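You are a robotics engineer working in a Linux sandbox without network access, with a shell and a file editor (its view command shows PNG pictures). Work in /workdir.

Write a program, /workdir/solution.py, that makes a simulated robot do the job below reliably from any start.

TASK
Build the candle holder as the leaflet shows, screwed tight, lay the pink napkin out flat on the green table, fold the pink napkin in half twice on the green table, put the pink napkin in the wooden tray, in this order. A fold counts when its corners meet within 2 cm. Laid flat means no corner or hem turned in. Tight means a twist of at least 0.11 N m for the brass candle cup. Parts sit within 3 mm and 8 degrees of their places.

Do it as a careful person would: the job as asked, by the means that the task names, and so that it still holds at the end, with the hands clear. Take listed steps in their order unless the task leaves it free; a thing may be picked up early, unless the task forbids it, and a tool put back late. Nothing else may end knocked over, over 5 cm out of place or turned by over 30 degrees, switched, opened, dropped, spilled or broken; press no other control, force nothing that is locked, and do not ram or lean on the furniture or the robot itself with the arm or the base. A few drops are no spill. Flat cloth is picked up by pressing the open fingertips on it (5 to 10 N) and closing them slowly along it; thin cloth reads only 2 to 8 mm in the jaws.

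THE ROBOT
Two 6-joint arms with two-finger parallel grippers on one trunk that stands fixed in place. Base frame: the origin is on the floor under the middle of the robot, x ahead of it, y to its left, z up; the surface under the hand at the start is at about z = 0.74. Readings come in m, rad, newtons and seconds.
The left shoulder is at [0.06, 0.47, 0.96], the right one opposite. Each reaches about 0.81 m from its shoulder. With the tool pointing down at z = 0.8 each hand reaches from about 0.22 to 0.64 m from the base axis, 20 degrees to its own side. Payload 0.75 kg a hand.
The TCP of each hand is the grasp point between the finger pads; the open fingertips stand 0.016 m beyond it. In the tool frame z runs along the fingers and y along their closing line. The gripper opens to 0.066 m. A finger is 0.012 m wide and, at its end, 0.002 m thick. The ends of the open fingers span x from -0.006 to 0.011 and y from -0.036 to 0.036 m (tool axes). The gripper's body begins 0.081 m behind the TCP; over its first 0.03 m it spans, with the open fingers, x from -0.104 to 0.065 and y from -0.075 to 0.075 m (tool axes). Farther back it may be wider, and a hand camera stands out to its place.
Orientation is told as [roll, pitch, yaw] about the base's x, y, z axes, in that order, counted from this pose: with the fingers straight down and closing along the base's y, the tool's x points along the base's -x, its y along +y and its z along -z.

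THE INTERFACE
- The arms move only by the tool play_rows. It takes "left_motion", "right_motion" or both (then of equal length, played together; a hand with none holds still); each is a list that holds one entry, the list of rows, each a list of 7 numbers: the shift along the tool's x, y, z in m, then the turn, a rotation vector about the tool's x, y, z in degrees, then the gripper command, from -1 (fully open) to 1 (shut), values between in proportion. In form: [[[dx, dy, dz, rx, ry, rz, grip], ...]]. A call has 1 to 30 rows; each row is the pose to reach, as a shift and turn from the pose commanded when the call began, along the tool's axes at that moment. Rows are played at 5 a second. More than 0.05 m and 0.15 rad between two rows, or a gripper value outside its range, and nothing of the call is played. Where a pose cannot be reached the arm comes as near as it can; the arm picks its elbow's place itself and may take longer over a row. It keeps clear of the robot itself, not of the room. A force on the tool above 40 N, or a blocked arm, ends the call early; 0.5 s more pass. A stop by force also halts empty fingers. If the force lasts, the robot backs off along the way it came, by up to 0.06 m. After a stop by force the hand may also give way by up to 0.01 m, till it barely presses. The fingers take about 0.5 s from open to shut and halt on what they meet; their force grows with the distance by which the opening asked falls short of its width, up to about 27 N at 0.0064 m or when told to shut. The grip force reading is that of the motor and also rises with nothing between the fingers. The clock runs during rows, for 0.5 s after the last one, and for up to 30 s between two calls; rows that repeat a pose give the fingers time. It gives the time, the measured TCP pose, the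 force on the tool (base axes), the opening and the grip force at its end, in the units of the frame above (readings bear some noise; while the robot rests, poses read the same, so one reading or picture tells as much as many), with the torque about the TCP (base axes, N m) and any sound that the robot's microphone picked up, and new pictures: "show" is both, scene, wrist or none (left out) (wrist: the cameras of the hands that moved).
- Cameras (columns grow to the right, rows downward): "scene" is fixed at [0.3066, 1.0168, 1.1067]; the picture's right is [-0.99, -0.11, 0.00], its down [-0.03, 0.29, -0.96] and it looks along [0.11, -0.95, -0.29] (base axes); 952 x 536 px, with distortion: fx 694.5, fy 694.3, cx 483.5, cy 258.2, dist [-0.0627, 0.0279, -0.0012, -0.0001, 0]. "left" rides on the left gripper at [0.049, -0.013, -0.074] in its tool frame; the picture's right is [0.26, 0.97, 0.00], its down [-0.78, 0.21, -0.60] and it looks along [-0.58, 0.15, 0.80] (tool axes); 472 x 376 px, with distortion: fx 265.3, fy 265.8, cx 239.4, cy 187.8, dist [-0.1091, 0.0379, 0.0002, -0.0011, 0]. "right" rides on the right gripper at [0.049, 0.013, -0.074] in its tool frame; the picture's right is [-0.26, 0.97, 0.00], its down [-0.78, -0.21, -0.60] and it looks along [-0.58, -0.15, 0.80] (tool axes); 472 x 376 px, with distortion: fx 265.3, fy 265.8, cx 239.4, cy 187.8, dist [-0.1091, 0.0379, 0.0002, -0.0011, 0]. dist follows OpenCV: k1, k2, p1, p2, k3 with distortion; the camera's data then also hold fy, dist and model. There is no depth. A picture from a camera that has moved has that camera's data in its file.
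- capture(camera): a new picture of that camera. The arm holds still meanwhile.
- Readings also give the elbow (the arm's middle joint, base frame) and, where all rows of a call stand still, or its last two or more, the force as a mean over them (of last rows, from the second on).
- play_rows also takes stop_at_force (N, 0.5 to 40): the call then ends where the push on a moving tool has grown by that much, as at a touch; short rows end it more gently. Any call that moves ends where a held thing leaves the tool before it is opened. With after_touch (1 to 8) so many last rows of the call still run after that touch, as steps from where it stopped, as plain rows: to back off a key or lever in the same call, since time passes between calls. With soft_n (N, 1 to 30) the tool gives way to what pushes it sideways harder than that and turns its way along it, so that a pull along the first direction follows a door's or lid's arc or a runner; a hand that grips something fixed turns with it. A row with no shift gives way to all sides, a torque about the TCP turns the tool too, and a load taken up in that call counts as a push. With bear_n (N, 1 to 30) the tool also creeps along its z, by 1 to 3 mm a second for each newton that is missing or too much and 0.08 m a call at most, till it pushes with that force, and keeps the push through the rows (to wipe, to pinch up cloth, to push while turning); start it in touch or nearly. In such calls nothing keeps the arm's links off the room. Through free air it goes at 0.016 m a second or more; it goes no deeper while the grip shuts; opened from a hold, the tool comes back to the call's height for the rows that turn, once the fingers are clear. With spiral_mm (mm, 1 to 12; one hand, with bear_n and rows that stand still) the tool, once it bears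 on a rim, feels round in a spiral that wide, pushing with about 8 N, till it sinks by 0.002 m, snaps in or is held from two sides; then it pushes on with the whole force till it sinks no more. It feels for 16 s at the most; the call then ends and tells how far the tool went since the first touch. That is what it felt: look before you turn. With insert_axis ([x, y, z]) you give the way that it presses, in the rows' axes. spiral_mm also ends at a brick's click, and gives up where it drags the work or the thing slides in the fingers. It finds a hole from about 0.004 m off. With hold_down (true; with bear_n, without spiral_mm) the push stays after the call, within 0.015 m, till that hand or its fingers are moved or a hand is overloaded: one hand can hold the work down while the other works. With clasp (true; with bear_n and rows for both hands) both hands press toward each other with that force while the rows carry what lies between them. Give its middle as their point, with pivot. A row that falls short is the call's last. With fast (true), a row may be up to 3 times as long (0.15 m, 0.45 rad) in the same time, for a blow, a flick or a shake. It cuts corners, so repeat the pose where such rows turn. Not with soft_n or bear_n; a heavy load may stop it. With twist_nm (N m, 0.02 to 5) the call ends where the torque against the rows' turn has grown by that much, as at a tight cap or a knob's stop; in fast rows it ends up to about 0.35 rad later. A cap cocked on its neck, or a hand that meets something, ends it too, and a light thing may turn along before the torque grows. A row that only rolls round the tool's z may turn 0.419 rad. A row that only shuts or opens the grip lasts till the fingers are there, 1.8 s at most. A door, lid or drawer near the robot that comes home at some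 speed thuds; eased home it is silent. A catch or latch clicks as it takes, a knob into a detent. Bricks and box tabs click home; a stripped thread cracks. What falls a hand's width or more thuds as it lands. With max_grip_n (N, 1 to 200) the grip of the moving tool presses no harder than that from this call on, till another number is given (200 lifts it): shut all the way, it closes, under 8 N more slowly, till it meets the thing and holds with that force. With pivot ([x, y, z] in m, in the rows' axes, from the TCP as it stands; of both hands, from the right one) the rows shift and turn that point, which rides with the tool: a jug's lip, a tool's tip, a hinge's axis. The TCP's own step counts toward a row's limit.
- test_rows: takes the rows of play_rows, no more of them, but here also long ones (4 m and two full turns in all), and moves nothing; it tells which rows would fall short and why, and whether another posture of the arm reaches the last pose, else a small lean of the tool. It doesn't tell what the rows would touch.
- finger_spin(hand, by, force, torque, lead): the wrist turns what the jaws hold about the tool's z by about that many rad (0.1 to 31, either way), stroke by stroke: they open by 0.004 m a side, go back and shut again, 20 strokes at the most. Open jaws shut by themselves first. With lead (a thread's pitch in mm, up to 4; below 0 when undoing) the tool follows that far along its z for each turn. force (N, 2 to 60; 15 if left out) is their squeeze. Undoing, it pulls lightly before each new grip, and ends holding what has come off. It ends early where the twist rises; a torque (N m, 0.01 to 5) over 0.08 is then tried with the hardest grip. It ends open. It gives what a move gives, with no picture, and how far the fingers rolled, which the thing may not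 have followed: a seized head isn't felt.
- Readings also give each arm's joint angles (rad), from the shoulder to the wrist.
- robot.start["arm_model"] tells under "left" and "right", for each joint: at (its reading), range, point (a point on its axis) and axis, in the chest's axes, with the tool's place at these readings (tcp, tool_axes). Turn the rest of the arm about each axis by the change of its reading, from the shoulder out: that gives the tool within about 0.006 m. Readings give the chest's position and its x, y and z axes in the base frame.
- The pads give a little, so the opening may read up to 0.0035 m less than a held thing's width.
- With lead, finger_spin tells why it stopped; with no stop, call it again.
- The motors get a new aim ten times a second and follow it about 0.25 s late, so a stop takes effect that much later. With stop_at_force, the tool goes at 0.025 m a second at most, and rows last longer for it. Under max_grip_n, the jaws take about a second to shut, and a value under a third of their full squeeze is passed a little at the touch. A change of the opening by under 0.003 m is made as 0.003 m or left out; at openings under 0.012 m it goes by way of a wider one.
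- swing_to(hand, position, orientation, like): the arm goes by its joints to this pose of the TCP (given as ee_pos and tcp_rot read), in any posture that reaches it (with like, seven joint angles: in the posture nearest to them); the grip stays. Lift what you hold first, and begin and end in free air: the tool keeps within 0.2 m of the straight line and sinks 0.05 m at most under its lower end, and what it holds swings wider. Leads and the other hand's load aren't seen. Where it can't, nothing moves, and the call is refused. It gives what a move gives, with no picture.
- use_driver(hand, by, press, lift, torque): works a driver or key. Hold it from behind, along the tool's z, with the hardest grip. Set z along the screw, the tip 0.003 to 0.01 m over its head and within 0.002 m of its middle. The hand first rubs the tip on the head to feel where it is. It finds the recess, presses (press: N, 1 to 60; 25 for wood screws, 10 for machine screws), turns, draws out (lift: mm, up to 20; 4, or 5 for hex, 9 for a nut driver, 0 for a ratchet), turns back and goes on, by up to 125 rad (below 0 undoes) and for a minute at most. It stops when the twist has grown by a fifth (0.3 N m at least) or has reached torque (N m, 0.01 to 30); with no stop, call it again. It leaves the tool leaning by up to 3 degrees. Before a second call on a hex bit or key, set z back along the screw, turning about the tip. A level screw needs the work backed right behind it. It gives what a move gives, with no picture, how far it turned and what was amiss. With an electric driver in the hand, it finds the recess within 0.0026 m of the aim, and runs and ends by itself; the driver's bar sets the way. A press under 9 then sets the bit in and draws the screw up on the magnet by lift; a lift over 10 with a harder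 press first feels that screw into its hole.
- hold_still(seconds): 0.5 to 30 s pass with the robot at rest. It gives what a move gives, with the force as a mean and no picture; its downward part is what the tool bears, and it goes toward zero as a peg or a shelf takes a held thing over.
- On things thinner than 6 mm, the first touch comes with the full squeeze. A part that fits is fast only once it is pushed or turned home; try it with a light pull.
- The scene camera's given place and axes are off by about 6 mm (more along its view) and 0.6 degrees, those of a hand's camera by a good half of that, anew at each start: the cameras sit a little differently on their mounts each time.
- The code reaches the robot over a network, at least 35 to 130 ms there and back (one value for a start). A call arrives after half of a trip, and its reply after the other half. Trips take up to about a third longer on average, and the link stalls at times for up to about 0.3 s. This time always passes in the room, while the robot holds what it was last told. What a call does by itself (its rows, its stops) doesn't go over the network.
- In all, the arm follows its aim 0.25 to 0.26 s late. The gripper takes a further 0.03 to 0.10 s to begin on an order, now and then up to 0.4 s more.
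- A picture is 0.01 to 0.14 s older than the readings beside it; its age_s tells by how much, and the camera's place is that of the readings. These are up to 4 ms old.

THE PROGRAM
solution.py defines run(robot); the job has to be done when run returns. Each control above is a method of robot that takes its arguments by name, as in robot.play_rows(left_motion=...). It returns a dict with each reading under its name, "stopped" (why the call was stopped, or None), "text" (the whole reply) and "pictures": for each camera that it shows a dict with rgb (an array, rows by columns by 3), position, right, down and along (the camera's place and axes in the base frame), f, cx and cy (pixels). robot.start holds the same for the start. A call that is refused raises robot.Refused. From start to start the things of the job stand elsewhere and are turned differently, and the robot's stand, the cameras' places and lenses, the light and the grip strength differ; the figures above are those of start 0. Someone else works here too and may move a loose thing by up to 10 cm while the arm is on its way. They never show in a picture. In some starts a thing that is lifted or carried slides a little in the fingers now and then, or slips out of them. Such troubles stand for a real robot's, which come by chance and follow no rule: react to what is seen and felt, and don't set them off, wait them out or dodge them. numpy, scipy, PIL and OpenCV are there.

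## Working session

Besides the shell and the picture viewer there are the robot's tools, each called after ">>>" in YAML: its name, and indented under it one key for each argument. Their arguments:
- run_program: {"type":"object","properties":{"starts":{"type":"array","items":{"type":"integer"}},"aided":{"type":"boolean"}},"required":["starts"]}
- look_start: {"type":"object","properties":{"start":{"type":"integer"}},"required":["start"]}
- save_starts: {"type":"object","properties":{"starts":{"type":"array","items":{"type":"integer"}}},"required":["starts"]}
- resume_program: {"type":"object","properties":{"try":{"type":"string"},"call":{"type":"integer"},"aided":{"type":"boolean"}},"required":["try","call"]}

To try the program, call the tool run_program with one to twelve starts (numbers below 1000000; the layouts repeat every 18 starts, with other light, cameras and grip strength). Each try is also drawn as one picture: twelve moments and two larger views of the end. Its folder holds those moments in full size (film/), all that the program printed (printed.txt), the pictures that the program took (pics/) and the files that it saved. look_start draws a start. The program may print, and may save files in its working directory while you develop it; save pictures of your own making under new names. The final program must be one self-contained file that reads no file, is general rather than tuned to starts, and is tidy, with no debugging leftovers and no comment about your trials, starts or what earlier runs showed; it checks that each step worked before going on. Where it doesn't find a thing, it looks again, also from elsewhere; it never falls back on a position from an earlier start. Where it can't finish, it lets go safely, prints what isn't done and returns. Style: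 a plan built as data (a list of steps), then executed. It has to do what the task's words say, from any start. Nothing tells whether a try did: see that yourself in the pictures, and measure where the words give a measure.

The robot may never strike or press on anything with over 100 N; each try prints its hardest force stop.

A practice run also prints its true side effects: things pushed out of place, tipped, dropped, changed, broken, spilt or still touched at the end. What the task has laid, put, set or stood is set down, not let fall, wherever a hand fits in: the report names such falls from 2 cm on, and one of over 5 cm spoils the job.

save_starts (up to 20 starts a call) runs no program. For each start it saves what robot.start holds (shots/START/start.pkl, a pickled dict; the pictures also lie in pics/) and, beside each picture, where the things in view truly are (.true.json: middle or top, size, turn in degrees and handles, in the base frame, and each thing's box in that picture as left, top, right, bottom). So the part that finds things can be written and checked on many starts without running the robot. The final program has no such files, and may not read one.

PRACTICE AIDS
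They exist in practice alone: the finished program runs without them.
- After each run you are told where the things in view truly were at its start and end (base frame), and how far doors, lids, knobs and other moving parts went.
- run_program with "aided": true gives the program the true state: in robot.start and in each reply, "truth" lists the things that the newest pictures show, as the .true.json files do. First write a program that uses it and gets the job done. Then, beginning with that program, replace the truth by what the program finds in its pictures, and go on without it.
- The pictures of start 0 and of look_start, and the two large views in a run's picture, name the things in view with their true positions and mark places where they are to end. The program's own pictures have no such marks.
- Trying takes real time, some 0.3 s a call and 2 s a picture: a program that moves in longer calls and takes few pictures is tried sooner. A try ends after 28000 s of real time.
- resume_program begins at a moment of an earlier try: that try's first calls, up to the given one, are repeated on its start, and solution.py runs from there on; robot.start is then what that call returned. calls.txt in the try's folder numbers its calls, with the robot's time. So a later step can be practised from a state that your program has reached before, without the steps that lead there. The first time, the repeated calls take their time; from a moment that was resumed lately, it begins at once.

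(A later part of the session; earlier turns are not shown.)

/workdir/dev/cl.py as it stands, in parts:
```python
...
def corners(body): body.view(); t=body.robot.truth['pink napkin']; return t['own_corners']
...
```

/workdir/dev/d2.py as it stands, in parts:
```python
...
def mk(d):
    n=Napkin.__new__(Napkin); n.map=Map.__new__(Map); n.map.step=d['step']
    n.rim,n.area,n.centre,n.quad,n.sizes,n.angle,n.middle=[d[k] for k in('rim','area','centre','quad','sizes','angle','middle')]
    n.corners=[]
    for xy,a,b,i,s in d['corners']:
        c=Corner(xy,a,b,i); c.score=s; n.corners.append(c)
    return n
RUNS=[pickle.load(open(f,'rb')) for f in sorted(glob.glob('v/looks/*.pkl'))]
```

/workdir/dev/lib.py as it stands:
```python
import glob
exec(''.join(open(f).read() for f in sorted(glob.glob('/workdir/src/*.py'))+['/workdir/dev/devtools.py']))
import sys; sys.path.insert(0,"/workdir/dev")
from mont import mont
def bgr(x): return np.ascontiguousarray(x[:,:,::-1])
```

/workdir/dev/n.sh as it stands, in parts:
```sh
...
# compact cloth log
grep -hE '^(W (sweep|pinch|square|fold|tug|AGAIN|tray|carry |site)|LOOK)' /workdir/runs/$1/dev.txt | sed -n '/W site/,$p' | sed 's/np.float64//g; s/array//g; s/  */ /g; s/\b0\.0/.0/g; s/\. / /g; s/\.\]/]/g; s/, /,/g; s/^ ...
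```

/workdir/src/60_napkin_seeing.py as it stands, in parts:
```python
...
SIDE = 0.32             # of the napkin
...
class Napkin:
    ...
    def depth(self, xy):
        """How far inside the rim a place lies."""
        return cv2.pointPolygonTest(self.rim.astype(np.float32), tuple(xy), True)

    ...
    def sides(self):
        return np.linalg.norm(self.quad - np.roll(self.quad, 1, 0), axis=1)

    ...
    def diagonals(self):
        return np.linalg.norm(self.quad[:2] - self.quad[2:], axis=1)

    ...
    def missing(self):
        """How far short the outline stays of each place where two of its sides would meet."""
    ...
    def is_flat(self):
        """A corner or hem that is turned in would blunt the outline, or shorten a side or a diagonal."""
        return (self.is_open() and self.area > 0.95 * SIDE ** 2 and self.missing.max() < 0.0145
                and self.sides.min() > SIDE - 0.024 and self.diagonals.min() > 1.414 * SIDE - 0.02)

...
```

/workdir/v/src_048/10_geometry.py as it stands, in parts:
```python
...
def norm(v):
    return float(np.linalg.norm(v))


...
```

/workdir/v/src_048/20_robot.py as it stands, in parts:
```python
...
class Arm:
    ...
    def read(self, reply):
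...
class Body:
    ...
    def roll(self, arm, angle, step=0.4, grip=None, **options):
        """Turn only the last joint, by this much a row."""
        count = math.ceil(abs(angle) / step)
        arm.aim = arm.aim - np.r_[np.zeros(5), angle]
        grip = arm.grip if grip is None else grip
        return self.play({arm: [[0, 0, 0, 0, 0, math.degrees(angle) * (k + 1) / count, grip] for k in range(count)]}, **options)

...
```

View /workdir/v/a.png

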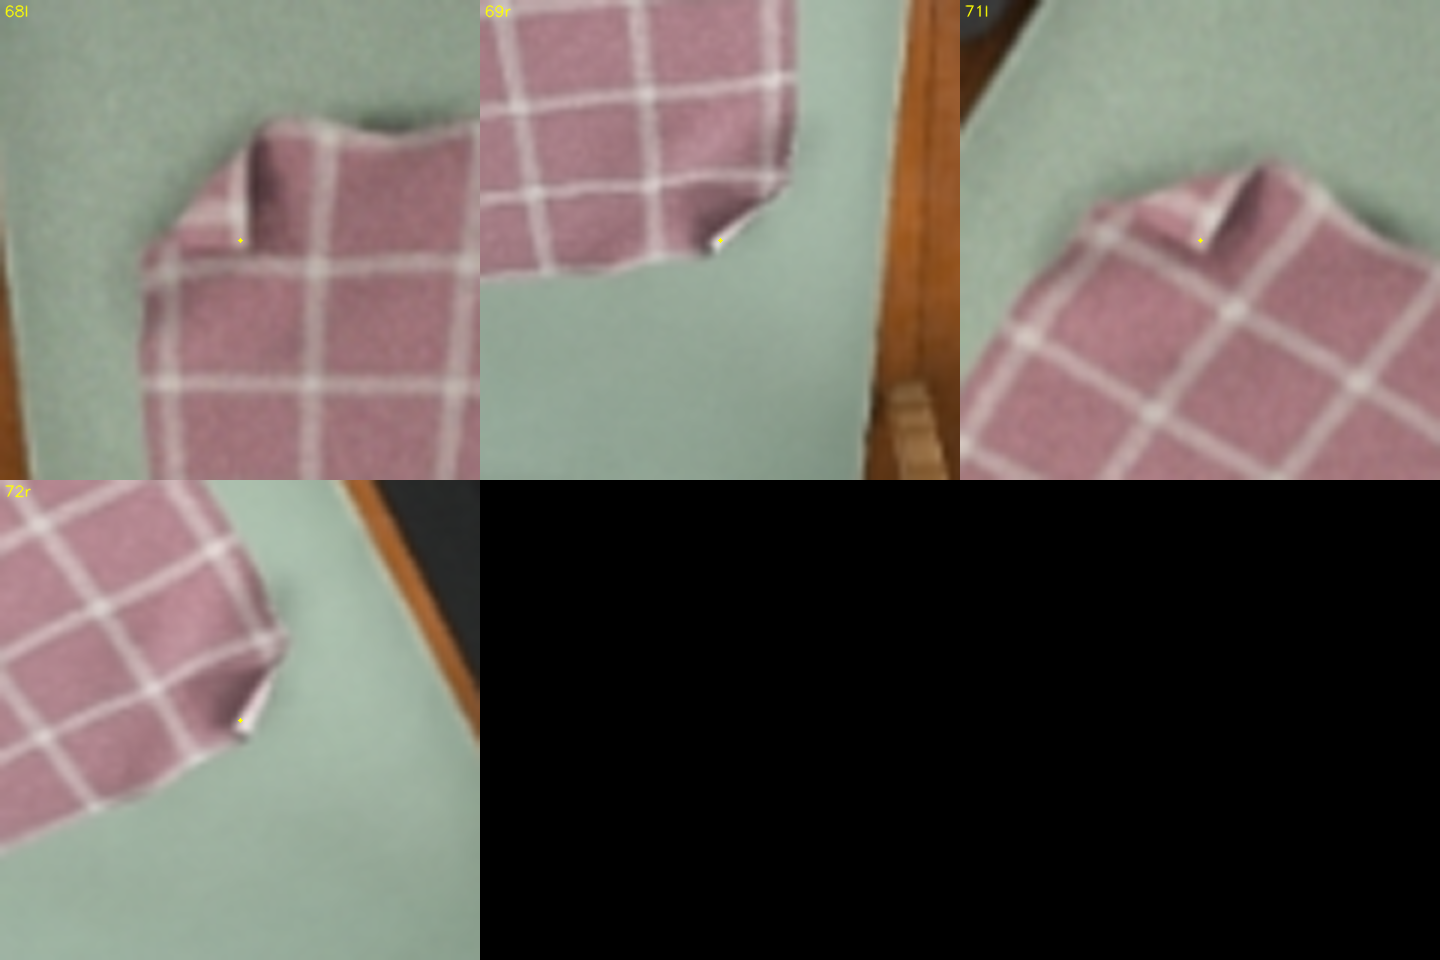

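```bash
cd /workdir; cat dev/d1.py dev/d2.py dev/d3.py dev/d6.py; ls v/looks | wc -l; cat src/40_seeing.py; cat src/25_planning.py
```

```text
"""dataset of looks while flattening"""
exec(open('/workdir/dev/lib.py').read())
import re,ast
os.makedirs('v/looks',exist_ok=True)
for d in sorted(sum([glob.glob(f'runs/{b}_start*') for b in sys.argv[1].split(',')],[]))[int(sys.argv[2])::2]:
    name=d.split('/')[1]
    if os.path.exists(f'v/looks/{name}.pkl') or not os.path.exists(d+'/dev.txt'): continue
    lines=open(d+'/dev.txt').read().split('\n'); step=''; looks=[]; acts=[]
    for l in lines:
        if l.startswith('W STEP'): step=l
        if 'flat' not in step: continue
        if l.startswith(('W sweep','W square','W pinch','W tug')): acts.append(l)
        if l.startswith('LOOK') and '[[' in l: looks.append((int(l.split()[1]),acts,np.array(ast.literal_eval(l[l.index('[['):]))/1000)); acts=[]
    if not looks: continue
    L,b,V=logged_views(d); load_cal(b,name.split('start')[1],V); out=[]
    for n,acts,tc in looks:
        vs=[v for v in V if v.arm and n-1<=v.n<=n]
        try: nap=Napkin(vs,tc[:,:2].mean(0))
        except Again: continue
        out.append(dict(run=name,n=n,acts=acts,true=tc,rim=nap.rim,area=nap.area,centre=nap.centre,quad=nap.quad,corners=[(c.xy,c.first,c.second,c.index,c.score) for c in nap.corners],sizes=nap.sizes,angle=nap.angle,middle=nap.middle,step=nap.map.step))
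    pickle.dump(out,open(f'v/looks/{name}.pkl','wb')); del L,V
exec(open('/workdir/dev/lib.py').read())
def mk(d):
    n=Napkin.__new__(Napkin); n.map=Map.__new__(Map); n.map.step=d['step']
    n.rim,n.area,n.centre,n.quad,n.sizes,n.angle,n.middle=[d[k] for k in('rim','area','centre','quad','sizes','angle','middle')]
    n.corners=[]
    for xy,a,b,i,s in d['corners']:
        c=Corner(xy,a,b,i); c.score=s; n.corners.append(c)
    return n
RUNS=[pickle.load(open(f,'rb')) for f in sorted(glob.glob('v/looks/*.pkl'))]
exec(open('/workdir/dev/d2.py').read())
for run in RUNS:
    if not run or run[0]['run'][:3]<sys.argv[1]: continue
    print(run[0]['run'])
    for d in run:
        n=mk(d); t=d['true']; 
        act=' '.join((a.split()[1]+(' '+' '.join(a.split()[2:4]) if a.split()[1]=='sweep' else '')) if a.split()[1]!='pinch' else str([round(1000*float(x),1) for x in a[a.rindex('[')+1:-1].split(',')]) for a in d['acts'])
        ts=np.linalg.norm(t[:,:2]-np.roll(t[:,:2],1,0),axis=1)
        print('  ',d['n'],act[-46:].ljust(46),f'A{n.area/SIDE**2:.2f}',(1000*n.sides).round().astype(int),(1000*n.missing).round().astype(int),(1000*n.diagonals).round().astype(int),[round(c.score,1) for c in n.corners[:4]],'F' if n.is_flat() else 'O' if n.is_open() else '')
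exec(open('/workdir/dev/d2.py').read())
import builtins
out=[]
def say(*a): out.append(a)
for run in RUNS[int(sys.argv[2])::2]:
    if not run or run[0]['run'][:3]<sys.argv[1]: continue
    name=run[0]['run']; key=name.split('start')[1]
    with open(f'runs/{name}/log.pkl','rb') as fh: st=pickle.load(fh)[2]
    body=Body(Replay(st)); load_cal(body,key)
    sts=sorted(glob.glob(f'runs/{name}/state*.pkl'))
    room,b,f=dev_restore(body,sts[-1][5:])
    if f.site is None: continue
    for d in run:
        n=mk(d)
        if n.is_flat(): continue
        f.napkin=n; f.swept=[NEAR if d['n']%2 else FAR]; out.clear(); t=time.time(); p=f.plan_sweep(); t=time.time()-t
        if not p: print(name,d['n'],'NONE',round(t,1)); continue
        pl=np.array(out[0][-2:]); mids=(n.quad+np.roll(n.quad,1,0))/2; h=np.linalg.norm(mids-pl.mean(0),axis=1).argmin(); s=n.sides
        adv=s-(np.roll(s,1)+np.roll(s,-1))/2
        print(name,d['n'],f'A{n.area/SIDE**2:.2f}',(1000*adv).round().astype(int),'LNRF'[h],int(1000*adv[h]),*out[0][1:-2],f'{t:.1f}s')
59
# --------------------------------------------------------------------------------------------
# Seeing: colours, and the table top from above
# --------------------------------------------------------------------------------------------

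def log_colour(rgb):
    """Red over green, blue over green and brightness, as logarithms."""
    logs = np.log(cv2.GaussianBlur(rgb.astype(np.float32), (0, 0), 0.6) + 4)
    return np.stack([logs[..., 0] - logs[..., 1], logs[..., 2] - logs[..., 1], logs.mean(2)], -1)


def table_colour(views):
    """The log colour of the green table, as the camera of these views renders it."""
    modes = []
    for view in views:
        colours = log_colour(view.rgb)[view.free]
        colours = colours[(colours[:, :2].sum(1) < -0.04) & (colours[:, 2] > np.percentile(colours[:, 2], 30))]
        if len(colours) > 5000:
            counts, reds, blues = np.histogram2d(colours[:, 0], colours[:, 1], 100, [[-0.5, 0.5]] * 2)
            i, j = np.unravel_index(cv2.GaussianBlur(counts, (0, 0), 1.5).argmax(), counts.shape)
            near = np.linalg.norm(colours[:, :2] - [reds[i] + 0.005, blues[j] + 0.005], axis=1) < 0.04
            modes.append(np.median(colours[near], 0))
    if not modes:
        raise Failed("the green table is not in view")
    return np.median(modes, 0).astype(np.float32)


def near_colour(tint, first, last, within):
    """Which pixels lie within this distance of the stretch of hues from first to last."""
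    line = np.subtract(last, first)
    share = np.clip((tint[..., :2] - first) @ line / max(line @ line, 1e-9), 0, 1)
    return np.linalg.norm(tint[..., :2] - first - share[..., None] * line, axis=-1) < within


def is_table(tint):
    return near_colour(tint, (0, 0), (0.02, 0), 0.07) & (tint[..., 2] > -0.9)


def is_pink(tint):
    return near_colour(tint, (0.38, 0.16), (0.5, 0.19), 0.065)


def is_cloth(tint):
    return near_colour(tint, (0.15, 0.07), (0.52, 0.19), 0.075) & (tint[..., 0] > 0.095) & (tint[..., 2] > -1.2)


def disc(radius):
    return cv2.getStructuringElement(cv2.MORPH_ELLIPSE, (2 * radius + 1,) * 2)


def grown(mask, radius):
    """The mask grown by this many pixels, or shrunk if they are below zero."""
    return (cv2.dilate if radius > 0 else cv2.erode)(mask.astype(np.uint8), disc(abs(radius))) > 0


class Map:
    """A square of a level over the table as seen from above; rows run along x and columns along y."""

    def __init__(self, views, centre, half, height=0.001, step=0.001):
        self.step, self.origin = step, np.asarray(centre)[:2] - half
        count = round(2 * half / step)
        self.xy = self.origin + step * np.stack(np.mgrid[:count, :count], -1)
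        points = np.dstack([self.xy, np.full((count, count), TABLE_Z + height)])
        self.tints = np.array([view.sample(view.tint, points) for view in views])
        self.seen = np.array([view.sample(view.free.astype(np.float32), points) > 0.99 for view in views])
        sharpness = np.array([(view.pos[2] - TABLE_Z) / np.linalg.norm(points - view.pos, axis=-1) ** 3 for view in views])
        self.best = (sharpness * self.seen).argmax(0)
        self.tint = np.take_along_axis(self.tints, self.best[None, ..., None], 0)[0]
        self.known = self.seen.any(0)

    def anywhere(self, test):
        """The pixels that pass a colour test in at least one view."""
        return np.any([test(tint) & seen for tint, seen in zip(self.tints, self.seen)], 0)

    def read(self, image, xy):
        """Values of an image of this map at an array of places."""
        pixels = (np.asarray(xy) - self.origin)[..., ::-1] / self.step
        values = pick(np.asarray(image, np.float32), pixels.reshape(1, -1, 2))
        return values.reshape(pixels.shape[:-1] + np.shape(image)[2:])

    def outline(self, mask):
        """The places along the rim of the mask's largest patch, counterclockwise, one step apart."""
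        contours = cv2.findContours(mask.astype(np.uint8), cv2.RETR_EXTERNAL, cv2.CHAIN_APPROX_NONE)[0]
        rim = self.origin + self.step * max(contours, key=cv2.contourArea)[:, 0, ::-1]
        if cv2.contourArea(rim.astype(np.float32), True) < 0:
            rim = rim[::-1]
        rim = sum(np.roll(rim, k, 0) for k in range(-2, 3)) / 5
        rim = np.r_[rim, rim[:1]]
        way = np.r_[0, np.cumsum(np.linalg.norm(np.diff(rim, axis=0), axis=1))]
        return np.stack([np.interp(np.arange(0, way[-1], self.step), way, rim[:, k]) for k in (0, 1)], 1)


# --------------------------------------------------------------------------------------------
# Planning how the hands hold cloth
# --------------------------------------------------------------------------------------------

LEANS = np.arange(-1.2, 1.21, 0.1)
LEANED = np.array([attitude(0, lean) for lean in LEANS])


class Station:
    """A place for the fingertips, with their closing line level along a heading or tilted toward it.

    The hand is free to lean about that line, and to tilt by up to slack more or less.
    """

    def __init__(self, tip, closing, tilt=0.0, slack=0.0):
        self.tip, self.closing, self.tilt, self.slack = np.array(tip, float), closing, tilt, slack

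    def choices(self, arm, flip, obstacles):
        """For each lean, the cost, position and orientation of an arm's best pose, with its hand this way round."""
        tilts = np.arange(-self.slack, self.slack + 0.01, 0.15)
        tilts -= tilts[np.abs(tilts).argmin()]
        hinge = np.r_[-across(toward(self.closing)), 0]
        leaned = turn(UP * (self.closing + flip * math.pi / 2)) @ LEANED
        rot = np.array([turn(hinge * (self.tilt + tilt)) for tilt in tilts])[:, None] @ leaned
        pos = tipped(self.tip, rot)[0]
        good = arm.reaches(pos, rot)
        for box in obstacles:
            good[good] = hand_box((pos[good], rot[good])).gap(box) > 0.005
        cost = np.where(good, np.add.outer(1.5 * tilts ** 2, LEANS ** 2) + 0.03 * arm.wrist(pos, rot)[..., 5] ** 2, np.inf)
        best = cost.argmin(0), np.arange(len(LEANS))
        return cost[best], pos[best], rot[best]


def joint_cost(choices):
    """The cost of the arms' choices taken together, by their leans; infinite where the hands would meet."""
    cost = functools.reduce(np.add.outer, [own[0] for own in choices]).copy()
    if len(choices) == 2:
        picks = np.nonzero(np.isfinite(cost))
        first, second = (hand_box((pos[pick], rot[pick])) for (_, pos, rot), pick in zip(choices, picks))
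        cost[picks] += np.where(first.gap(second) > 0.02, 0, np.inf)
    return cost


def plan_hands(stations, obstacles, stiffness):
    """Poses for a list of {arm: Station}: their cost and a list of {arm: pose}, or infinity and None.

    The stiffness weighs how a hand's lean changes from one station to the next.
    """
    arms, best = list(stations[0]), (math.inf, None)
    choices = functools.cache(lambda k, arm, flip: stations[k][arm].choices(arm, flip, obstacles))
    change = stiffness * np.subtract.outer(LEANS, LEANS) ** 2
    for flips in itertools.product((1, -1), repeat=len(arms)):
        totals, reached = [], 0.0
        while len(totals) < len(stations) and np.isfinite(reached).any():
            reached = reached + joint_cost([choices(len(totals), *key) for key in zip(arms, flips)])
            totals.append(reached)
            for _ in arms:
                reached = (reached[..., None] + change).min(-2).T
        if not totals[-1].min() / len(stations) < best[0]:
            continue
        poses, ahead = [], 0.0
        for k in reversed(range(len(stations))):
            picks = np.unravel_index((totals[k] + ahead).argmin(), totals[k].shape)
            ahead = functools.reduce(np.add.outer, [change[pick] for pick in picks])
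            poses.insert(0, {arm: tuple(own[pick] for own in choices(k, arm, flip)[1:]) for arm, flip, pick in zip(arms, flips, picks)})
        if np.abs(np.diff([[arm.wrist(*own[arm])[5] for arm in arms] for own in poses], axis=0)).max(initial=0) < 2:
            best = totals[-1].min() / len(stations), poses
    return best


def in_line(arms, middle, line, span, height, closing, tilt=0.0, slack=0.0):
    """Stations for both hands, a span apart on a line that runs from the right hand to the left."""
    return {arm: Station(at(middle + line * arm.side * span / 2, height), closing, tilt, slack) for arm in arms}


def legs(poses):
    """A list of {arm: pose} as {arm: list of poses}."""
    return {arm: [own[arm] for own in poses] for arm in poses[0]}
```

```bash
cd /workdir; cat > dev/d10.py <<'E'
exec(open('/workdir/dev/d2.py').read())
rows=[]
for run in RUNS:
    for d in run:
        n=mk(d); t=d['true']
        if n.area<0.9*SIDE**2: continue
        ts=np.linalg.norm(t[:,:2]-np.roll(t[:,:2],1,0),axis=1); td=np.linalg.norm(t[:2,:2]-t[2:,:2],axis=1)
        dep=[n.depth(c[:2]) for c in t]
        rows.append((td.min(),f"{d['run'][1:3]}_{d['run'][9:]:>2}:{d['n']:<3} T s{ts.min()*1000:.0f} d{td.min()*1000:.0f} z{t[:,2].max()*1000:.0f} dep{max(dep)*1000:.0f} | A{n.area/SIDE**2:.2f} s{n.sides.min()*1000:.0f} d{n.diagonals.min()*1000:.0f} m{n.missing.max()*1000:.0f} sc{[round(c.score,1) for c in n.corners[:4]]}".replace('np.float64','')+(' F' if n.is_flat() else '')))
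rows.sort(reverse=True)
print(len(rows))
for r in rows[:95]: print(r[1].replace('(','').replace(')',''))
E
python3 dev/d10.py
```

```text
176
40_11:54  T s322 d457 z1 dep-2 | A1.02 s313 d443 m9 sc[0.9, 0.9, 0.9, 0.7] F
48_58:174 T s319 d457 z4 dep-1 | A1.02 s313 d446 m6 sc[0.9, 0.7, 0.7, 0.5] F
48_ 4:129 T s318 d455 z2 dep-0 | A1.01 s311 d444 m5 sc[0.9, 0.8, 0.7, 0.5] F
45_29:76  T s321 d455 z1 dep-1 | A1.00 s312 d444 m8 sc[0.9, 0.9, 0.9, 0.9] F
48_58:152 T s318 d455 z6 dep-1 | A1.01 s311 d446 m5 sc[0.9, 0.6, 0.3, 0.3] F
40_33:189 T s320 d455 z2 dep-2 | A0.99 s311 d441 m8 sc[0.9, 0.9, 0.9, 0.7] F
45_47:76  T s322 d455 z7 dep0 | A0.99 s311 d443 m6 sc[0.9, 0.9, 0.9, 0.9] F
45_65:75  T s322 d454 z5 dep-1 | A1.01 s313 d442 m9 sc[0.9, 0.9, 0.9, 0.8] F
47_ 1:63  T s317 d454 z11 dep-4 | A1.00 s303 d440 m11 sc[0.9, 0.9, 0.9, 0.9] F
44_ 0:87  T s318 d454 z6 dep4 | A0.99 s307 d443 m10 sc[0.9, 0.9, 0.8, 0.5] F
40_47:90  T s317 d453 z2 dep-2 | A0.99 s308 d441 m8 sc[0.9, 0.8, 0.6, 0.5] F
44_29:54  T s318 d453 z4 dep-3 | A0.98 s307 d438 m9 sc[0.9, 0.9, 0.9, 0.6] F
44_ 4:54  T s317 d453 z13 dep-0 | A1.00 s311 d444 m10 sc[0.9, 0.9, 0.9, 0.9] F
40_ 4:64  T s314 d453 z11 dep-0 | A0.98 s310 d440 m4 sc[0.9, 0.9, 0.9, 0.8] F
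40_40:54  T s315 d453 z10 dep-2 | A0.99 s308 d443 m13 sc[0.9, 0.9, 0.9, 0.9] F
45_ 0:77  T s319 d453 z11 dep5 | A0.99 s311 d442 m12 sc[0.9, 0.8, 0.8, 0.6] F
47_29:54  T s313 d453 z2 dep-4 | A0.98 s301 d439 m9 sc[0.9, 0.9, 0.8, 0.7] F
44_22:54  T s315 d453 z13 dep-1 | A0.99 s311 d441 m10 sc[0.9, 0.9, 0.9, 0.9] F
48_ 1:80  T s314 d452 z14 dep-4 | A1.00 s305 d441 m8 sc[0.9, 0.9, 0.9, 0.1]
44_10:155 T s316 d452 z9 dep0 | A1.01 s313 d445 m8 sc[0.9, 0.9, 0.8, 0.7] F
48_40:104 T s314 d451 z4 dep-1 | A0.99 s304 d440 m6 sc[0.9, 0.9, 0.9, 0.7] F
45_58:93  T s317 d451 z11 dep-1 | A1.00 s311 d440 m7 sc[0.9, 0.9, 0.9, 0.9] F
47_22:43  T s315 d451 z11 dep-2 | A0.99 s308 d439 m9 sc[0.9, 0.9, 0.9, 0.8] F
45_11:79  T s311 d451 z1 dep-1 | A1.02 s301 d439 m8 sc[0.9, 0.9, 0.5, 0.3] F
44_11:113 T s319 d451 z4 dep-0 | A1.00 s309 d445 m6 sc[0.9, 0.8, 0.7, 0.7] F
45_ 8:94  T s317 d450 z1 dep-2 | A0.99 s307 d438 m8 sc[0.9, 0.7, 0.7, 0.4] F
47_10:218 T s310 d450 z7 dep-3 | A0.99 s306 d439 m8 sc[0.8, 0.8, 0.8, 0.7] F
48_22:70  T s315 d450 z12 dep-0 | A0.99 s310 d438 m9 sc[0.9, 0.9, 0.8, 0.7] F
48_22:157 T s315 d450 z12 dep-2 | A1.01 s309 d438 m8 sc[0.9, 0.9, 0.5, 0.4] F
40_58:42  T s314 d450 z11 dep-1 | A0.99 s310 d438 m7 sc[0.9, 0.9, 0.9, 0.7] F
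45_ 4:42  T s314 d449 z12 dep-1 | A0.98 s308 d437 m9 sc[0.9, 0.9, 0.9, 0.9] F
40_29:110 T s312 d449 z1 dep-2 | A0.99 s306 d435 m8 sc[0.9, 0.9, 0.8, 0.4] F
44_ 0:102 T s311 d448 z6 dep4 | A0.99 s309 d440 m9 sc[0.9, 0.9, 0.8, 0.4] F
44_ 0:77  T s304 d448 z6 dep4 | A0.96 s291 d428 m12 sc[0.9, 0.9, 0.9, 0.8]
47_40:43  T s315 d448 z11 dep-2 | A0.98 s310 d436 m10 sc[0.9, 0.9, 0.9, 0.8] F
47_58:42  T s314 d448 z12 dep-1 | A0.98 s308 d436 m8 sc[0.9, 0.9, 0.9, 0.8] F
45_40:42  T s313 d448 z10 dep-2 | A0.99 s307 d434 m9 sc[0.9, 0.9, 0.9, 0.9] F
48_58:43  T s314 d447 z12 dep-0 | A0.99 s309 d441 m9 sc[0.9, 0.9, 0.8, 0.7] F
45_ 8:82  T s311 d447 z1 dep-1 | A0.97 s302 d432 m7 sc[0.9, 0.9, 0.9, 0.7]
40_22:42  T s314 d447 z10 dep-1 | A0.98 s308 d435 m8 sc[0.9, 0.9, 0.9, 0.8] F
45_29:66  T s302 d447 z1 dep-4 | A0.96 s289 d433 m13 sc[0.9, 0.9, 0.9, 0.3]
47_69:158 T s316 d446 z8 dep-3 | A0.98 s307 d436 m6 sc[0.9, 0.8, 0.8, 0.8] F
48_ 4:43  T s307 d446 z11 dep-3 | A0.97 s305 d432 m11 sc[0.9, 0.9, 0.8, 0.7]
47_ 4:42  T s313 d446 z13 dep-1 | A0.97 s306 d433 m10 sc[0.9, 0.9, 0.9, 0.8] F
45_22:42  T s309 d445 z12 dep-1 | A0.98 s305 d434 m8 sc[0.9, 0.9, 0.9, 0.9] F
48_ 1:104 T s313 d444 z13 dep-3 | A0.99 s304 d437 m13 sc[0.9, 0.7, 0.6, 0.1]
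47_29:42  T s313 d444 z1 dep-4 | A0.97 s303 d431 m9 sc[0.9, 0.9, 0.8, 0.7]
44_33:134 T s311 d444 z10 dep5 | A1.00 s309 d442 m12 sc[0.9, 0.9, 0.8, 0.7] F
44_ 0:123 T s309 d444 z5 dep4 | A0.99 s302 d433 m6 sc[0.9, 0.9, 0.9, 0.8] F
40_69:88  T s312 d443 z15 dep-0 | A0.99 s306 d435 m6 sc[0.9, 0.9, 0.8, 0.5] F
40_11:42  T s315 d443 z2 dep1 | A1.00 s306 d431 m8 sc[0.9, 0.9, 0.6, 0.6]
48_10:79  T s312 d443 z11 dep-3 | A1.00 s306 d437 m9 sc[0.9, 0.8, 0.7, 0.4] F
45_47:64  T s297 d442 z7 dep-1 | A0.92 s290 d427 m11 sc[0.9, 0.9, 0.6, 0.5]
44_22:42  T s306 d442 z13 dep-2 | A0.98 s304 d431 m9 sc[0.9, 0.9, 0.9, 0.4]
44_ 4:42  T s311 d442 z13 dep-1 | A0.98 s305 d430 m10 sc[0.9, 0.9, 0.8, 0.8]
48_51:152 T s307 d441 z10 dep4 | A0.96 s303 d437 m12 sc[0.9, 0.8, 0.8, 0.7] F
44_11:101 T s298 d441 z3 dep-1 | A0.97 s296 d429 m8 sc[0.9, 0.7, 0.7, 0.6]
45_29:54  T s305 d441 z5 dep-5 | A0.98 s290 d430 m16 sc[0.9, 0.9, 0.9, 0.4]
44_29:42  T s309 d440 z4 dep-3 | A0.96 s297 d425 m12 sc[0.9, 0.9, 0.6, 0.5]
47_ 1:42  T s294 d440 z5 dep-3 | A0.94 s290 d426 m16 sc[0.9, 0.8, 0.6, 0.0]
40_33:177 T s301 d439 z1 dep-4 | A0.95 s300 d428 m13 sc[0.8, 0.8, 0.7, 0.5]
40_47:78  T s295 d439 z2 dep7 | A0.96 s295 d433 m10 sc[0.9, 0.9, 0.8, 0.4]
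48_40:43  T s299 d439 z11 dep-1 | A0.97 s302 d433 m11 sc[0.9, 0.9, 0.9, 0.4] F
44_ 8:120 T s302 d438 z1 dep9 | A0.98 s306 d436 m10 sc[0.9, 0.9, 0.6, 0.5] F
47_10:206 T s308 d437 z11 dep-2 | A0.97 s301 d427 m8 sc[0.8, 0.7, 0.7, 0.6]
47_69:148 T s310 d437 z11 dep-4 | A0.96 s299 d430 m8 sc[0.7, 0.7, 0.7, 0.1]
45_29:42  T s291 d436 z4 dep5 | A0.95 s303 d421 m9 sc[0.9, 0.9, 0.7, 0.5]
44_10:143 T s311 d436 z5 dep-2 | A0.97 s308 d428 m9 sc[0.9, 0.9, 0.8, 0.5]
40_47:66  T s294 d435 z2 dep11 | A0.98 s296 d436 m8 sc[0.9, 0.9, 0.8, 0.6]
47_ 0:67  T s297 d435 z8 dep16 | A0.97 s296 d434 m12 sc[0.9, 0.6, 0.4, 0.2] F
45_ 3:55  T s290 d435 z1 dep2 | A0.98 s300 d436 m11 sc[0.9, 0.9, 0.8, 0.5] F
40_ 4:52  T s300 d434 z10 dep2 | A0.95 s297 d426 m6 sc[0.9, 0.9, 0.8, 0.8]
45_ 3:145 T s287 d434 z1 dep8 | A0.94 s299 d430 m7 sc[0.8, 0.8, 0.6, 0.3]
48_51:269 T s307 d433 z10 dep6 | A1.01 s308 d434 m9 sc[0.9, 0.9, 0.8, 0.0]
44_ 8:234 T s291 d433 z14 dep15 | A0.99 s299 d435 m11 sc[0.9, 0.8, 0.3, 0.1]
40_40:42  T s273 d433 z5 dep-1 | A0.91 s277 d422 m28 sc[0.9, 0.9, 0.7, 0.1]
45_65:42  T s299 d433 z6 dep-3 | A0.92 s289 d420 m10 sc[0.9, 0.9, 0.8, 0.1]
48_51:247 T s308 d433 z10 dep5 | A1.00 s308 d435 m11 sc[0.9, 0.9, 0.8]
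48_15:140 T s293 d433 z12 dep-1 | A0.96 s293 d424 m11 sc[0.9, 0.8, 0.4, 0.1]
44_33:122 T s302 d432 z10 dep5 | A0.97 s300 d430 m16 sc[0.9, 0.9, 0.8, 0.0]
45_11:58  T s298 d432 z1 dep-2 | A0.91 s291 d425 m22 sc[0.8, 0.8, 0.5, 0.2]
48_22:87  T s287 d432 z10 dep0 | A0.95 s277 d425 m12 sc[0.9, 0.8, 0.8, 0.3]
45_65:63  T s297 d432 z5 dep-2 | A0.96 s293 d421 m7 sc[0.9, 0.9, 0.9, 0.9]
40_47:42  T s282 d431 z3 dep1 | A0.96 s276 d424 m15 sc[0.9, 0.9, 0.5, 0.3]
44_ 3:90  T s291 d431 z1 dep8 | A0.97 s297 d435 m7 sc[0.9, 0.9, 0.8, 0.4] F
47_ 0:55  T s301 d430 z11 dep16 | A0.97 s295 d430 m13 sc[0.9, 0.8, 0.8, 0.3]
40_47:54  T s275 d430 z2 dep11 | A0.93 s280 d417 m8 sc[0.9, 0.9, 0.8, 0.5]
47_51:70  T s279 d429 z5 dep-7 | A0.92 s281 d413 m15 sc[0.9, 0.8, 0.6, 0.5]
45_ 3:43  T s292 d429 z1 dep-1 | A0.96 s302 d429 m9 sc[0.9, 0.9, 0.8, 0.4]
44_10:122 T s296 d427 z7 dep-1 | A0.92 s290 d420 m16 sc[0.8, 0.7, 0.5, 0.1]
45_58:72  T s284 d424 z1 dep-1 | A0.93 s283 d422 m10 sc[0.8, 0.6, 0.4, 0.1]
40_65:54  T s301 d424 z5 dep9 | A0.99 s301 d433 m16 sc[0.9, 0.7, 0.4, 0.1]
48_22:133 T s277 d424 z1 dep4 | A0.98 s290 d428 m11 sc[0.9, 0.9, 0.5]
48_51:225 T s306 d423 z9 dep6 | A0.97 s303 d424 m9 sc[0.9, 0.8, 0.8]
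48_51:213 T s279 d422 z9 dep6 | A0.93 s278 d422 m13 sc[0.8, 0.8, 0.6]
```

```bash
cd /workdir; diff v/src_047/65_napkin.py src/65_napkin.py | grep -n -A14 -B3 -E 'def pinch|gather|def fold' | head -150; sed -n '/def pinch/,/def unpinch/p' v/src_047/65_napkin.py; sed -n '/def fold(/,/def fold_once/p' v/src_047/65_napkin.py; grep -n 'dev_variant' -A3 v/src_047/65_napkin.py; for b in 045 047 048; do for d in runs/${b}_*; do echo $d; awk '/W STEP/{s=$0} s~/again|tray/ && /^(W pinch|W AGAIN|W NOT|LOOK|W in tray)/{print "   " substr($0,1,200)}' $d/dev.txt; done; done | grep -v '^runs' | grep -c .
```

```text
38->                 self.rise(poses)
39->                 raise Again("a hand has come down on something")
40-169,170c173,185
41:<     def pinch(self, poses, gap, press, astride=False):
42-<         """Pinch up the cloth under the fingertips, gently, and make sure that each hand has it.
43----
44:>     def gather(self, poses, wide, narrow, press):
45->         """Close the pressing fingers slowly. Where the robot stops because the cloth slips, press anew and go on."""
46->         for _ in range(4):
47->             widths = np.linspace(wide, narrow, math.ceil((wide - narrow) / 0.0041) + 1)[1:]
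48->             stopped = self.body.still(poses, [grip_for(width) for width in widths])
49->             wide = max(arm.width for arm in poses)
50->             if not stopped or wide < narrow + 0.003:
51->                 return
52:>             say("W regather", wide)
53->             self.body.follow({arm: [pose] * 2 for arm, pose in poses.items()}, grip=grip_for(wide), press=[press / 2, press])
54-> 
55:>     def pinch(self, poses, gap, press, deep=False, astride=False):
56->         """Pinch up the cloth under the fingertips, and make sure that each hand has it.
57-172c187,188
58-<         The fingers stop pressing before they shut, so that they also get a layer beneath.
59----
60->         For a deep pinch the fingers stop pressing before they shut, so that they also get the layer beneath.
61->         They squeeze hard only on what is thin, since a bunch would tangle.
62-177c193
63-<         body.still(poses, [grip_for(width) for width in np.linspace(gap, 0.014, 10)[1:]], max_grip_n=12)
64----
65:>         self.gather(poses, gap, max(gap - 0.036, 0.014), press)
66-179,180c195,196
67-<         if not astride and dev_variant(body) % 2:
68-<             body.still(poses, [1, 1, 1], max_grip_n=8)
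69----
70->         if not deep:
71->             body.still(poses, [1, 1, 1], max_grip_n=10)
72-182,183c198,202
73-<         body.still(poses, [1, 1, 1], max_grip_n=4)
74-<         say("W pinch", f, w0, [arm.width for arm in poses])
75----
76->         if deep:
77->             body.still(poses, [1, 1, 1], max_grip_n=4)
78->         w1 = [arm.width for arm in poses]
79->         body.still(poses, [1, 1], max_grip_n=200 if max(arm.width for arm in poses) < BUNCH else 10)
--
199->             for _ in range(3):
200->                 if napkin.is_open() and napkin.missing.max() < 0.02 and not napkin.is_flat():
201-349,350c414,415
202:<     def fold(self, poses, site, least, gap=0.05, press=7):
203-<         """Make a planned fold, provided that the left hand gets a ridge of at least this thickness."""
204----
205:>     def fold(self, poses, site, layers, gap=0.05, press=7):
206->         """Make a planned fold of one layer or two."""
207-352,356c417,418
208-<         self.pinch(poses[0], gap, press, astride=True)
209-<         if max(arm.width for arm in body.arms) < WEDGED:
210-<             body.still(body.arms, [1, 1], max_grip_n=200)
211-<         say("W pinch hard", [arm.width for arm in body.arms])
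212-<         if max(arm.width for arm in body.arms) > WEDGED or body.left.width < least:
213----
214->         self.pinch(poses[0], gap, press, deep=True, astride=True)
215->         if max(arm.width for arm in body.arms) > BUNCH or (layers == 2 and body.left.width < DOUBLED):
216-358c420,421
217-<             raise Again("the fingers have not got the crease")
218----
219->             raise Undone("the fingers have not got the crease")
    def pinch(self, poses, gap, press, astride=False):
        """Pinch up the cloth under the fingertips, gently, and make sure that each hand has it.

        The fingers stop pressing before they shut, so that they also get a layer beneath.
        """
        body = self.body
        self.come_down(poses, gap, press, astride)
        f = [round(arm.force[2]) for arm in poses]
        body.still(poses, [grip_for(width) for width in np.linspace(gap, 0.014, 10)[1:]], max_grip_n=12)
        w0 = [arm.width for arm in poses]
        if not astride and dev_variant(body) % 2:
            body.still(poses, [1, 1, 1], max_grip_n=8)
        body.follow({arm: [pose, pose, raised(pose, 0.002), raised(pose, 0.004)] for arm, pose in poses.items()}, press=[press / 2, press / 4, 0, 0])
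        body.still(poses, [1, 1, 1], max_grip_n=4)
        say("W pinch", f, w0, [arm.width for arm in poses])
        if min(arm.width for arm in poses) < EMPTY:
            self.unpinch(poses, gap)
            raise Again("the fingers have not got the napkin")

    def unpinch(self, poses, gap):
    def fold(self, poses, site, least, gap=0.05, press=7):
        """Make a planned fold, provided that the left hand gets a ridge of at least this thickness."""
        body = self.body
        self.pinch(poses[0], gap, press, astride=True)
        if max(arm.width for arm in body.arms) < WEDGED:
            body.still(body.arms, [1, 1], max_grip_n=200)
        say("W pinch hard", [arm.width for arm in body.arms])
        if max(arm.width for arm in body.arms) > WEDGED or body.left.width < least:
            self.unpinch(poses[0], gap)
            raise Again("the fingers have not got the crease")
        self.carry(poses[1:-2], 0.12, rest=3)
        self.carry(poses[-2:], 0.1)
        dev_lays(self, poses, site, least)
        self.release(body.arms, -0.025 * toward(site[1]))

    def fold_once(self):
179:        if not astride and dev_variant(body) % 2:
180-            body.still(poses, [1, 1, 1], max_grip_n=8)
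181-        body.follow({arm: [pose, pose, raised(pose, 0.002), raised(pose, 0.004)] for arm, pose in poses.items()}, press=[press / 2, press / 4, 0, 0])
182-        body.still(poses, [1, 1, 1], max_grip_n=4)
--
394:        v = dev_variant(self.body)
395-        self.fold(poses, site, DOUBLED, [0.05, 0.044][v // 2 % 2], [7, 10][v // 4 % 2])
396-        self.closed = site[1] - 0.75 * math.pi
397-        if not self.look(site[0]).is_folded(SIDE / 2, SIDE / 2):
140
```

```bash
cd /workdir; cat > dev/f1.py <<'E'
"""fold results: pinch widths, measured features, true gaps"""
import sys,glob,re,ast,numpy as np
for b in sys.argv[1].split(','):
  for d in sorted(glob.glob(f'/workdir/runs/{b}_start*')):
    step=''; out=[]
    for l in open(d+'/dev.txt'):
        if l.startswith('W STEP'): step='2' if 'again' in l else '1' if 'in half' in l else 'T' if 'in the tray' in l else ''
        if not step: continue
        if l.startswith('W pinch'):
            g=re.findall(r'\[[^\]]*\]',l); out.append(f'\n     {step} p'+' '.join('/'.join(f'{1000*x:.1f}' for x in ast.literal_eval(s)) for s in g[2:]))
        if l.startswith('W AGAIN'): out.append('!'+l[8:].strip()[-22:])
        if l.startswith('W NOT'): out.append('NOT')
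        if l.startswith('LOOK') and '[[' in l:
            t=np.array(ast.literal_eval(l[l.index('[['):]))[:,:2]; D=np.linalg.norm(t[:,None]-t,axis=2)
            gap=D.max() if step!='1' else min(max(D[0,1],D[2,3]),max(D[0,3],D[1,2]))
            g=re.findall(r'\[[^\]]*\]',l); out.append(f"L{l.split()[1]} A{l.split()[5]} {g[2].replace('.','')} m{g[3].replace('.','')} gap {gap:.0f}")
    if out: print(d.split('/')[-1],*out)
E
python3 dev/f1.py 045,047,048
```

```text
045_start0 
     1 p1.5/1.9 L106 A0.498 [167 328] m[1 4 3 6] gap 11 
     2 p2.7/2.3 L136 A0.263 [178 167] m[14 12 17  1] gap 29
045_start11 
     1 p1.9/1.9 L107 A0.515 [169 329] m[6 7 4 0] gap 6 
     2 p1.9/2.3 L139 A0.282 [185 193] m[ 0 25  1  9] gap 85
045_start22 
     1 p2.0/2.0 L69 A0.507 [161 336] m[ 5 10 14  9] gap 23 
     2 p2.2/1.7 L103 A0.296 [211 197] m[ 1 17  1  6] gap 116 NOT
045_start29 
     1 p2.1/2.1 L104 A0.499 [163 328] m[4 4 1 5] gap 7 
     2 p3.0/2.1 L134 A0.261 [175 171] m[16  1  2  8] gap 25
045_start3 
     1 p1.9/1.9 L84 A0.496 [160 328] m[3 8 3 9] gap 7 !t of reach for folding
045_start4 
     1 p2.0/2.0 L69 A0.498 [162 332] m[ 7  2 13  7] gap 21 
     2 p1.8/1.7 L99 A0.323 [232 202] m[  2 112  10   4] gap 168 NOT
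045_start40 
     1 p1.8/1.8 L70 A0.502 [162 329] m[2 3 1 9] gap 5 
     2 p2.8/1.6 L100 A0.271 [173 175] m[12  1  4 12] gap 22
045_start47 
     1 p1.8/2.1 L103 A0.503 [167 329] m[7 1 5 6] gap 15 
     2 p2.4/2.4 L133 A0.313 [208 203] m[0 9 6 3] gap 119
045_start58 
     1 p1.8/1.9 L121 A0.5 [161 332] m[2 8 2 9] gap 8 
     2 p2.9/3.6 L151 A0.271 [174 171] m[ 6  9  7 19] gap 20
045_start65 
     1 p1.9/1.9 L102 A0.506 [169 328] m[5 6 6 5] gap 7 
     2 p2.7/2.9 L132 A0.255 [167 166] m[ 8  6  6 17] gap 30
045_start8 
     1 p1.8/2.4 L126 A0.517 [166 330] m[9 4 8 7] gap 13 
     2 p1.8/2.1 L156 A0.332 [207 225] m[ 0 77  2  9] gap 128
047_start0 
     1 p2.3/1.9 
     1 p L95 A0.5 [168 328] m[2 5 1 8] gap 7 
     2 p3.0/2.3 
     2 p !ave not got the crease L112 A0.472 [167 310] m[5 4 1 7] gap 297 !not lie folded in half
047_start1 
     1 p2.4/2.4 
     1 p L86 A0.506 [164 328] m[5 7 2 8] gap 9 
     2 p3.3/3.9 
     2 p L118 A0.26 [174 170] m[ 3  7 16  6] gap 27 
     T p3.0 L145 A0.285 [181 182] m[ 4  3 17 13] gap 29
047_start22 
     1 p2.2/2.2 
     1 p L65 A0.497 [159 330] m[3 5 0 3] gap 8 
     2 p2.2/2.2 
     2 p !ave not got the crease L82 A0.493 [164 326] m[1 3 0 4] gap 329 
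     2 p2.2/2.2 
     2 p !ave not got the crease L103 A0.495 [167 323] m[10  3  1  8] gap 328 
     2 p2.2/2.5 
     2 p !ave not got the crease L120 A0.486 [167 319] m[ 1  3  0 11] gap 328 
     2 p2.2/1.7 
     2 p !ave not got the crease L137 A0.487 [167 320] m[ 2  3  1 15] gap 328 
     2 p2.0/2.2 
     2 p !ave not got the crease L158 A0.486 [168 326] m[ 1  2  3 14] gap 328 
     2 p2.2/2.2 
     2 p !ave not got the crease L175 A0.47 [170 324] m[ 2  5  2 11] gap 327
047_start29 
     1 p2.1/2.4 
     1 p L76 A0.497 [167 323] m[5 4 2 8] gap 6 
     2 p3.3/4.5 
     2 p L108 A0.249 [166 158] m[1 2 3 6] gap 9 
     T p2.7 L135 A0.255 [174 168] m[17  5  6  1] gap 14
047_start4 
     1 p2.2/2.2 
     1 p L64 A0.492 [161 331] m[9 5 1 8] gap 4 
     2 p2.2/2.8 
     2 p !ave not got the crease L85 A0.491 [168 322] m[12  1  1  6] gap 318 
     2 p2.2/3.8 
     2 p !ave not got the crease L102 A0.493 [172 321] m[ 0  2  2 11] gap 319 
     2 p12.9/2.1 
     2 p !ave not got the crease L122 A0.49 [169 318] m[6 2 1 0] gap 316 
     2 p2.2/3.4 
     2 p !ave not got the crease L139 A0.492 [169 327] m[ 6  2 11  9] gap 320 
     2 p2.2/2.7 
     2 p !ave not got the crease L156 A0.462 [173 310] m[ 2  6 10 12] gap 310 !not lie folded in half
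047_start40 
     1 p2.3/2.3 
     1 p L65 A0.494 [161 329] m[6 2 2 9] gap 2 
     2 p3.7/3.0 
     2 p L97 A0.257 [173 165] m[10 10  1  5] gap 13 
     T p0.0 !ave not got the napkin L116 A0.25 [168 162] m[2 9 1 2] gap 11 
     T p12.0 L140 A0.239 [165 163] m[7 7 1 5] gap 7
047_start58 
     1 p2.2/2.3 
     1 p L64 A0.493 [160 328] m[9 2 0 9] gap 4 
     2 p2.5/2.3 
     2 p !ave not got the crease L81 A0.49 [168 327] m[6 1 2 4] gap 318 
     2 p2.2/2.3 
     2 p !ave not got the crease L98 A0.493 [167 326] m[4 1 6 2] gap 317 
     2 p2.6/2.1 
     2 p !ave not got the crease L115 A0.49 [169 316] m[12  7  7 26] gap 307 
     2 p13.8/3.6 
     2 p !ave not got the crease L131 A0.49 [167 323] m[7 6 8 7] gap 314 
     2 p2.2/2.7 
     2 p !ave not got the crease L148 A0.469 [173 303] m[ 9  3  5 12] gap 288 !not lie folded in half
047_start69 
     1 p2.3/2.3 
     1 p L179 A0.501 [163 328] m[ 3  5 12  4] gap 16 
     2 p2.2/2.8 
     2 p !ave not got the crease L196 A0.494 [164 320] m[3 6 7 2] gap 318
048_start1 
     1 p2.4/2.4 2.1/2.1 L129 A0.505 [163 327] m[7 6 3 5] gap 6 
     2 p13.2/4.8 12.6/3.3 !ave not got the crease
048_start10 
     1 p2.3/2.3 2.0/1.7 L100 A0.502 [162 329] m[6 3 6 1] gap 14 
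     2 p4.3/4.9 2.6/2.6 L122 A0.251 [168 162] m[2 0 6 5] gap 34 
     T p2.3 2.3 L149 A0.261 [171 165] m[ 5  2  7 12] gap 17
048_start22 
     1 p1.7/2.2 1.7/2.2 L181 A0.504 [167 330] m[5 7 1 6] gap 12 
     2 p13.4/4.2 12.3/3.9 !ave not got the crease
048_start4 
     1 p2.2/2.2 1.8/2.0 L65 A0.49 [161 331] m[4 4 0 8] gap 5 
     2 p2.2/2.8 2.2/2.2 !ave not got the crease 
     1 p2.2/2.2 1.7/2.2 L151 A0.513 [167 331] m[5 8 6 3] gap 9 
     2 p2.9/4.3 2.9/2.7 L173 A0.257 [174 162] m[ 2 10  4  6] gap 13 
     T p3.6 3.1 L202 A0.238 [165 161] m[ 8  3  3 11] gap 15
048_start40 
     1 p2.1/2.3 2.1/2.3 L65 A0.503 [162 331] m[3 5 0 9] gap 8 
     2 p3.2/3.7 2.5/2.5 !ave not got the crease 
     1 p2.3/2.3 1.6/2.3 L125 A0.517 [169 334] m[1 8 2 6] gap 7 
     2 p3.2/4.4 2.5/2.5 !ave not got the crease
048_start51 
     1 p2.4/2.2 1.9/1.6 L175 A0.515 [166 330] m[7 5 3 9] gap 9 
     2 p2.4/3.2 1.9/3.2 !ave not got the crease
048_start58 
     1 p2.2/2.3 1.6/1.9 L65 A0.497 [160 335] m[12  5  0  6] gap 12 
     2 p11.9/3.9 10.4/3.5 !ave not got the crease
```

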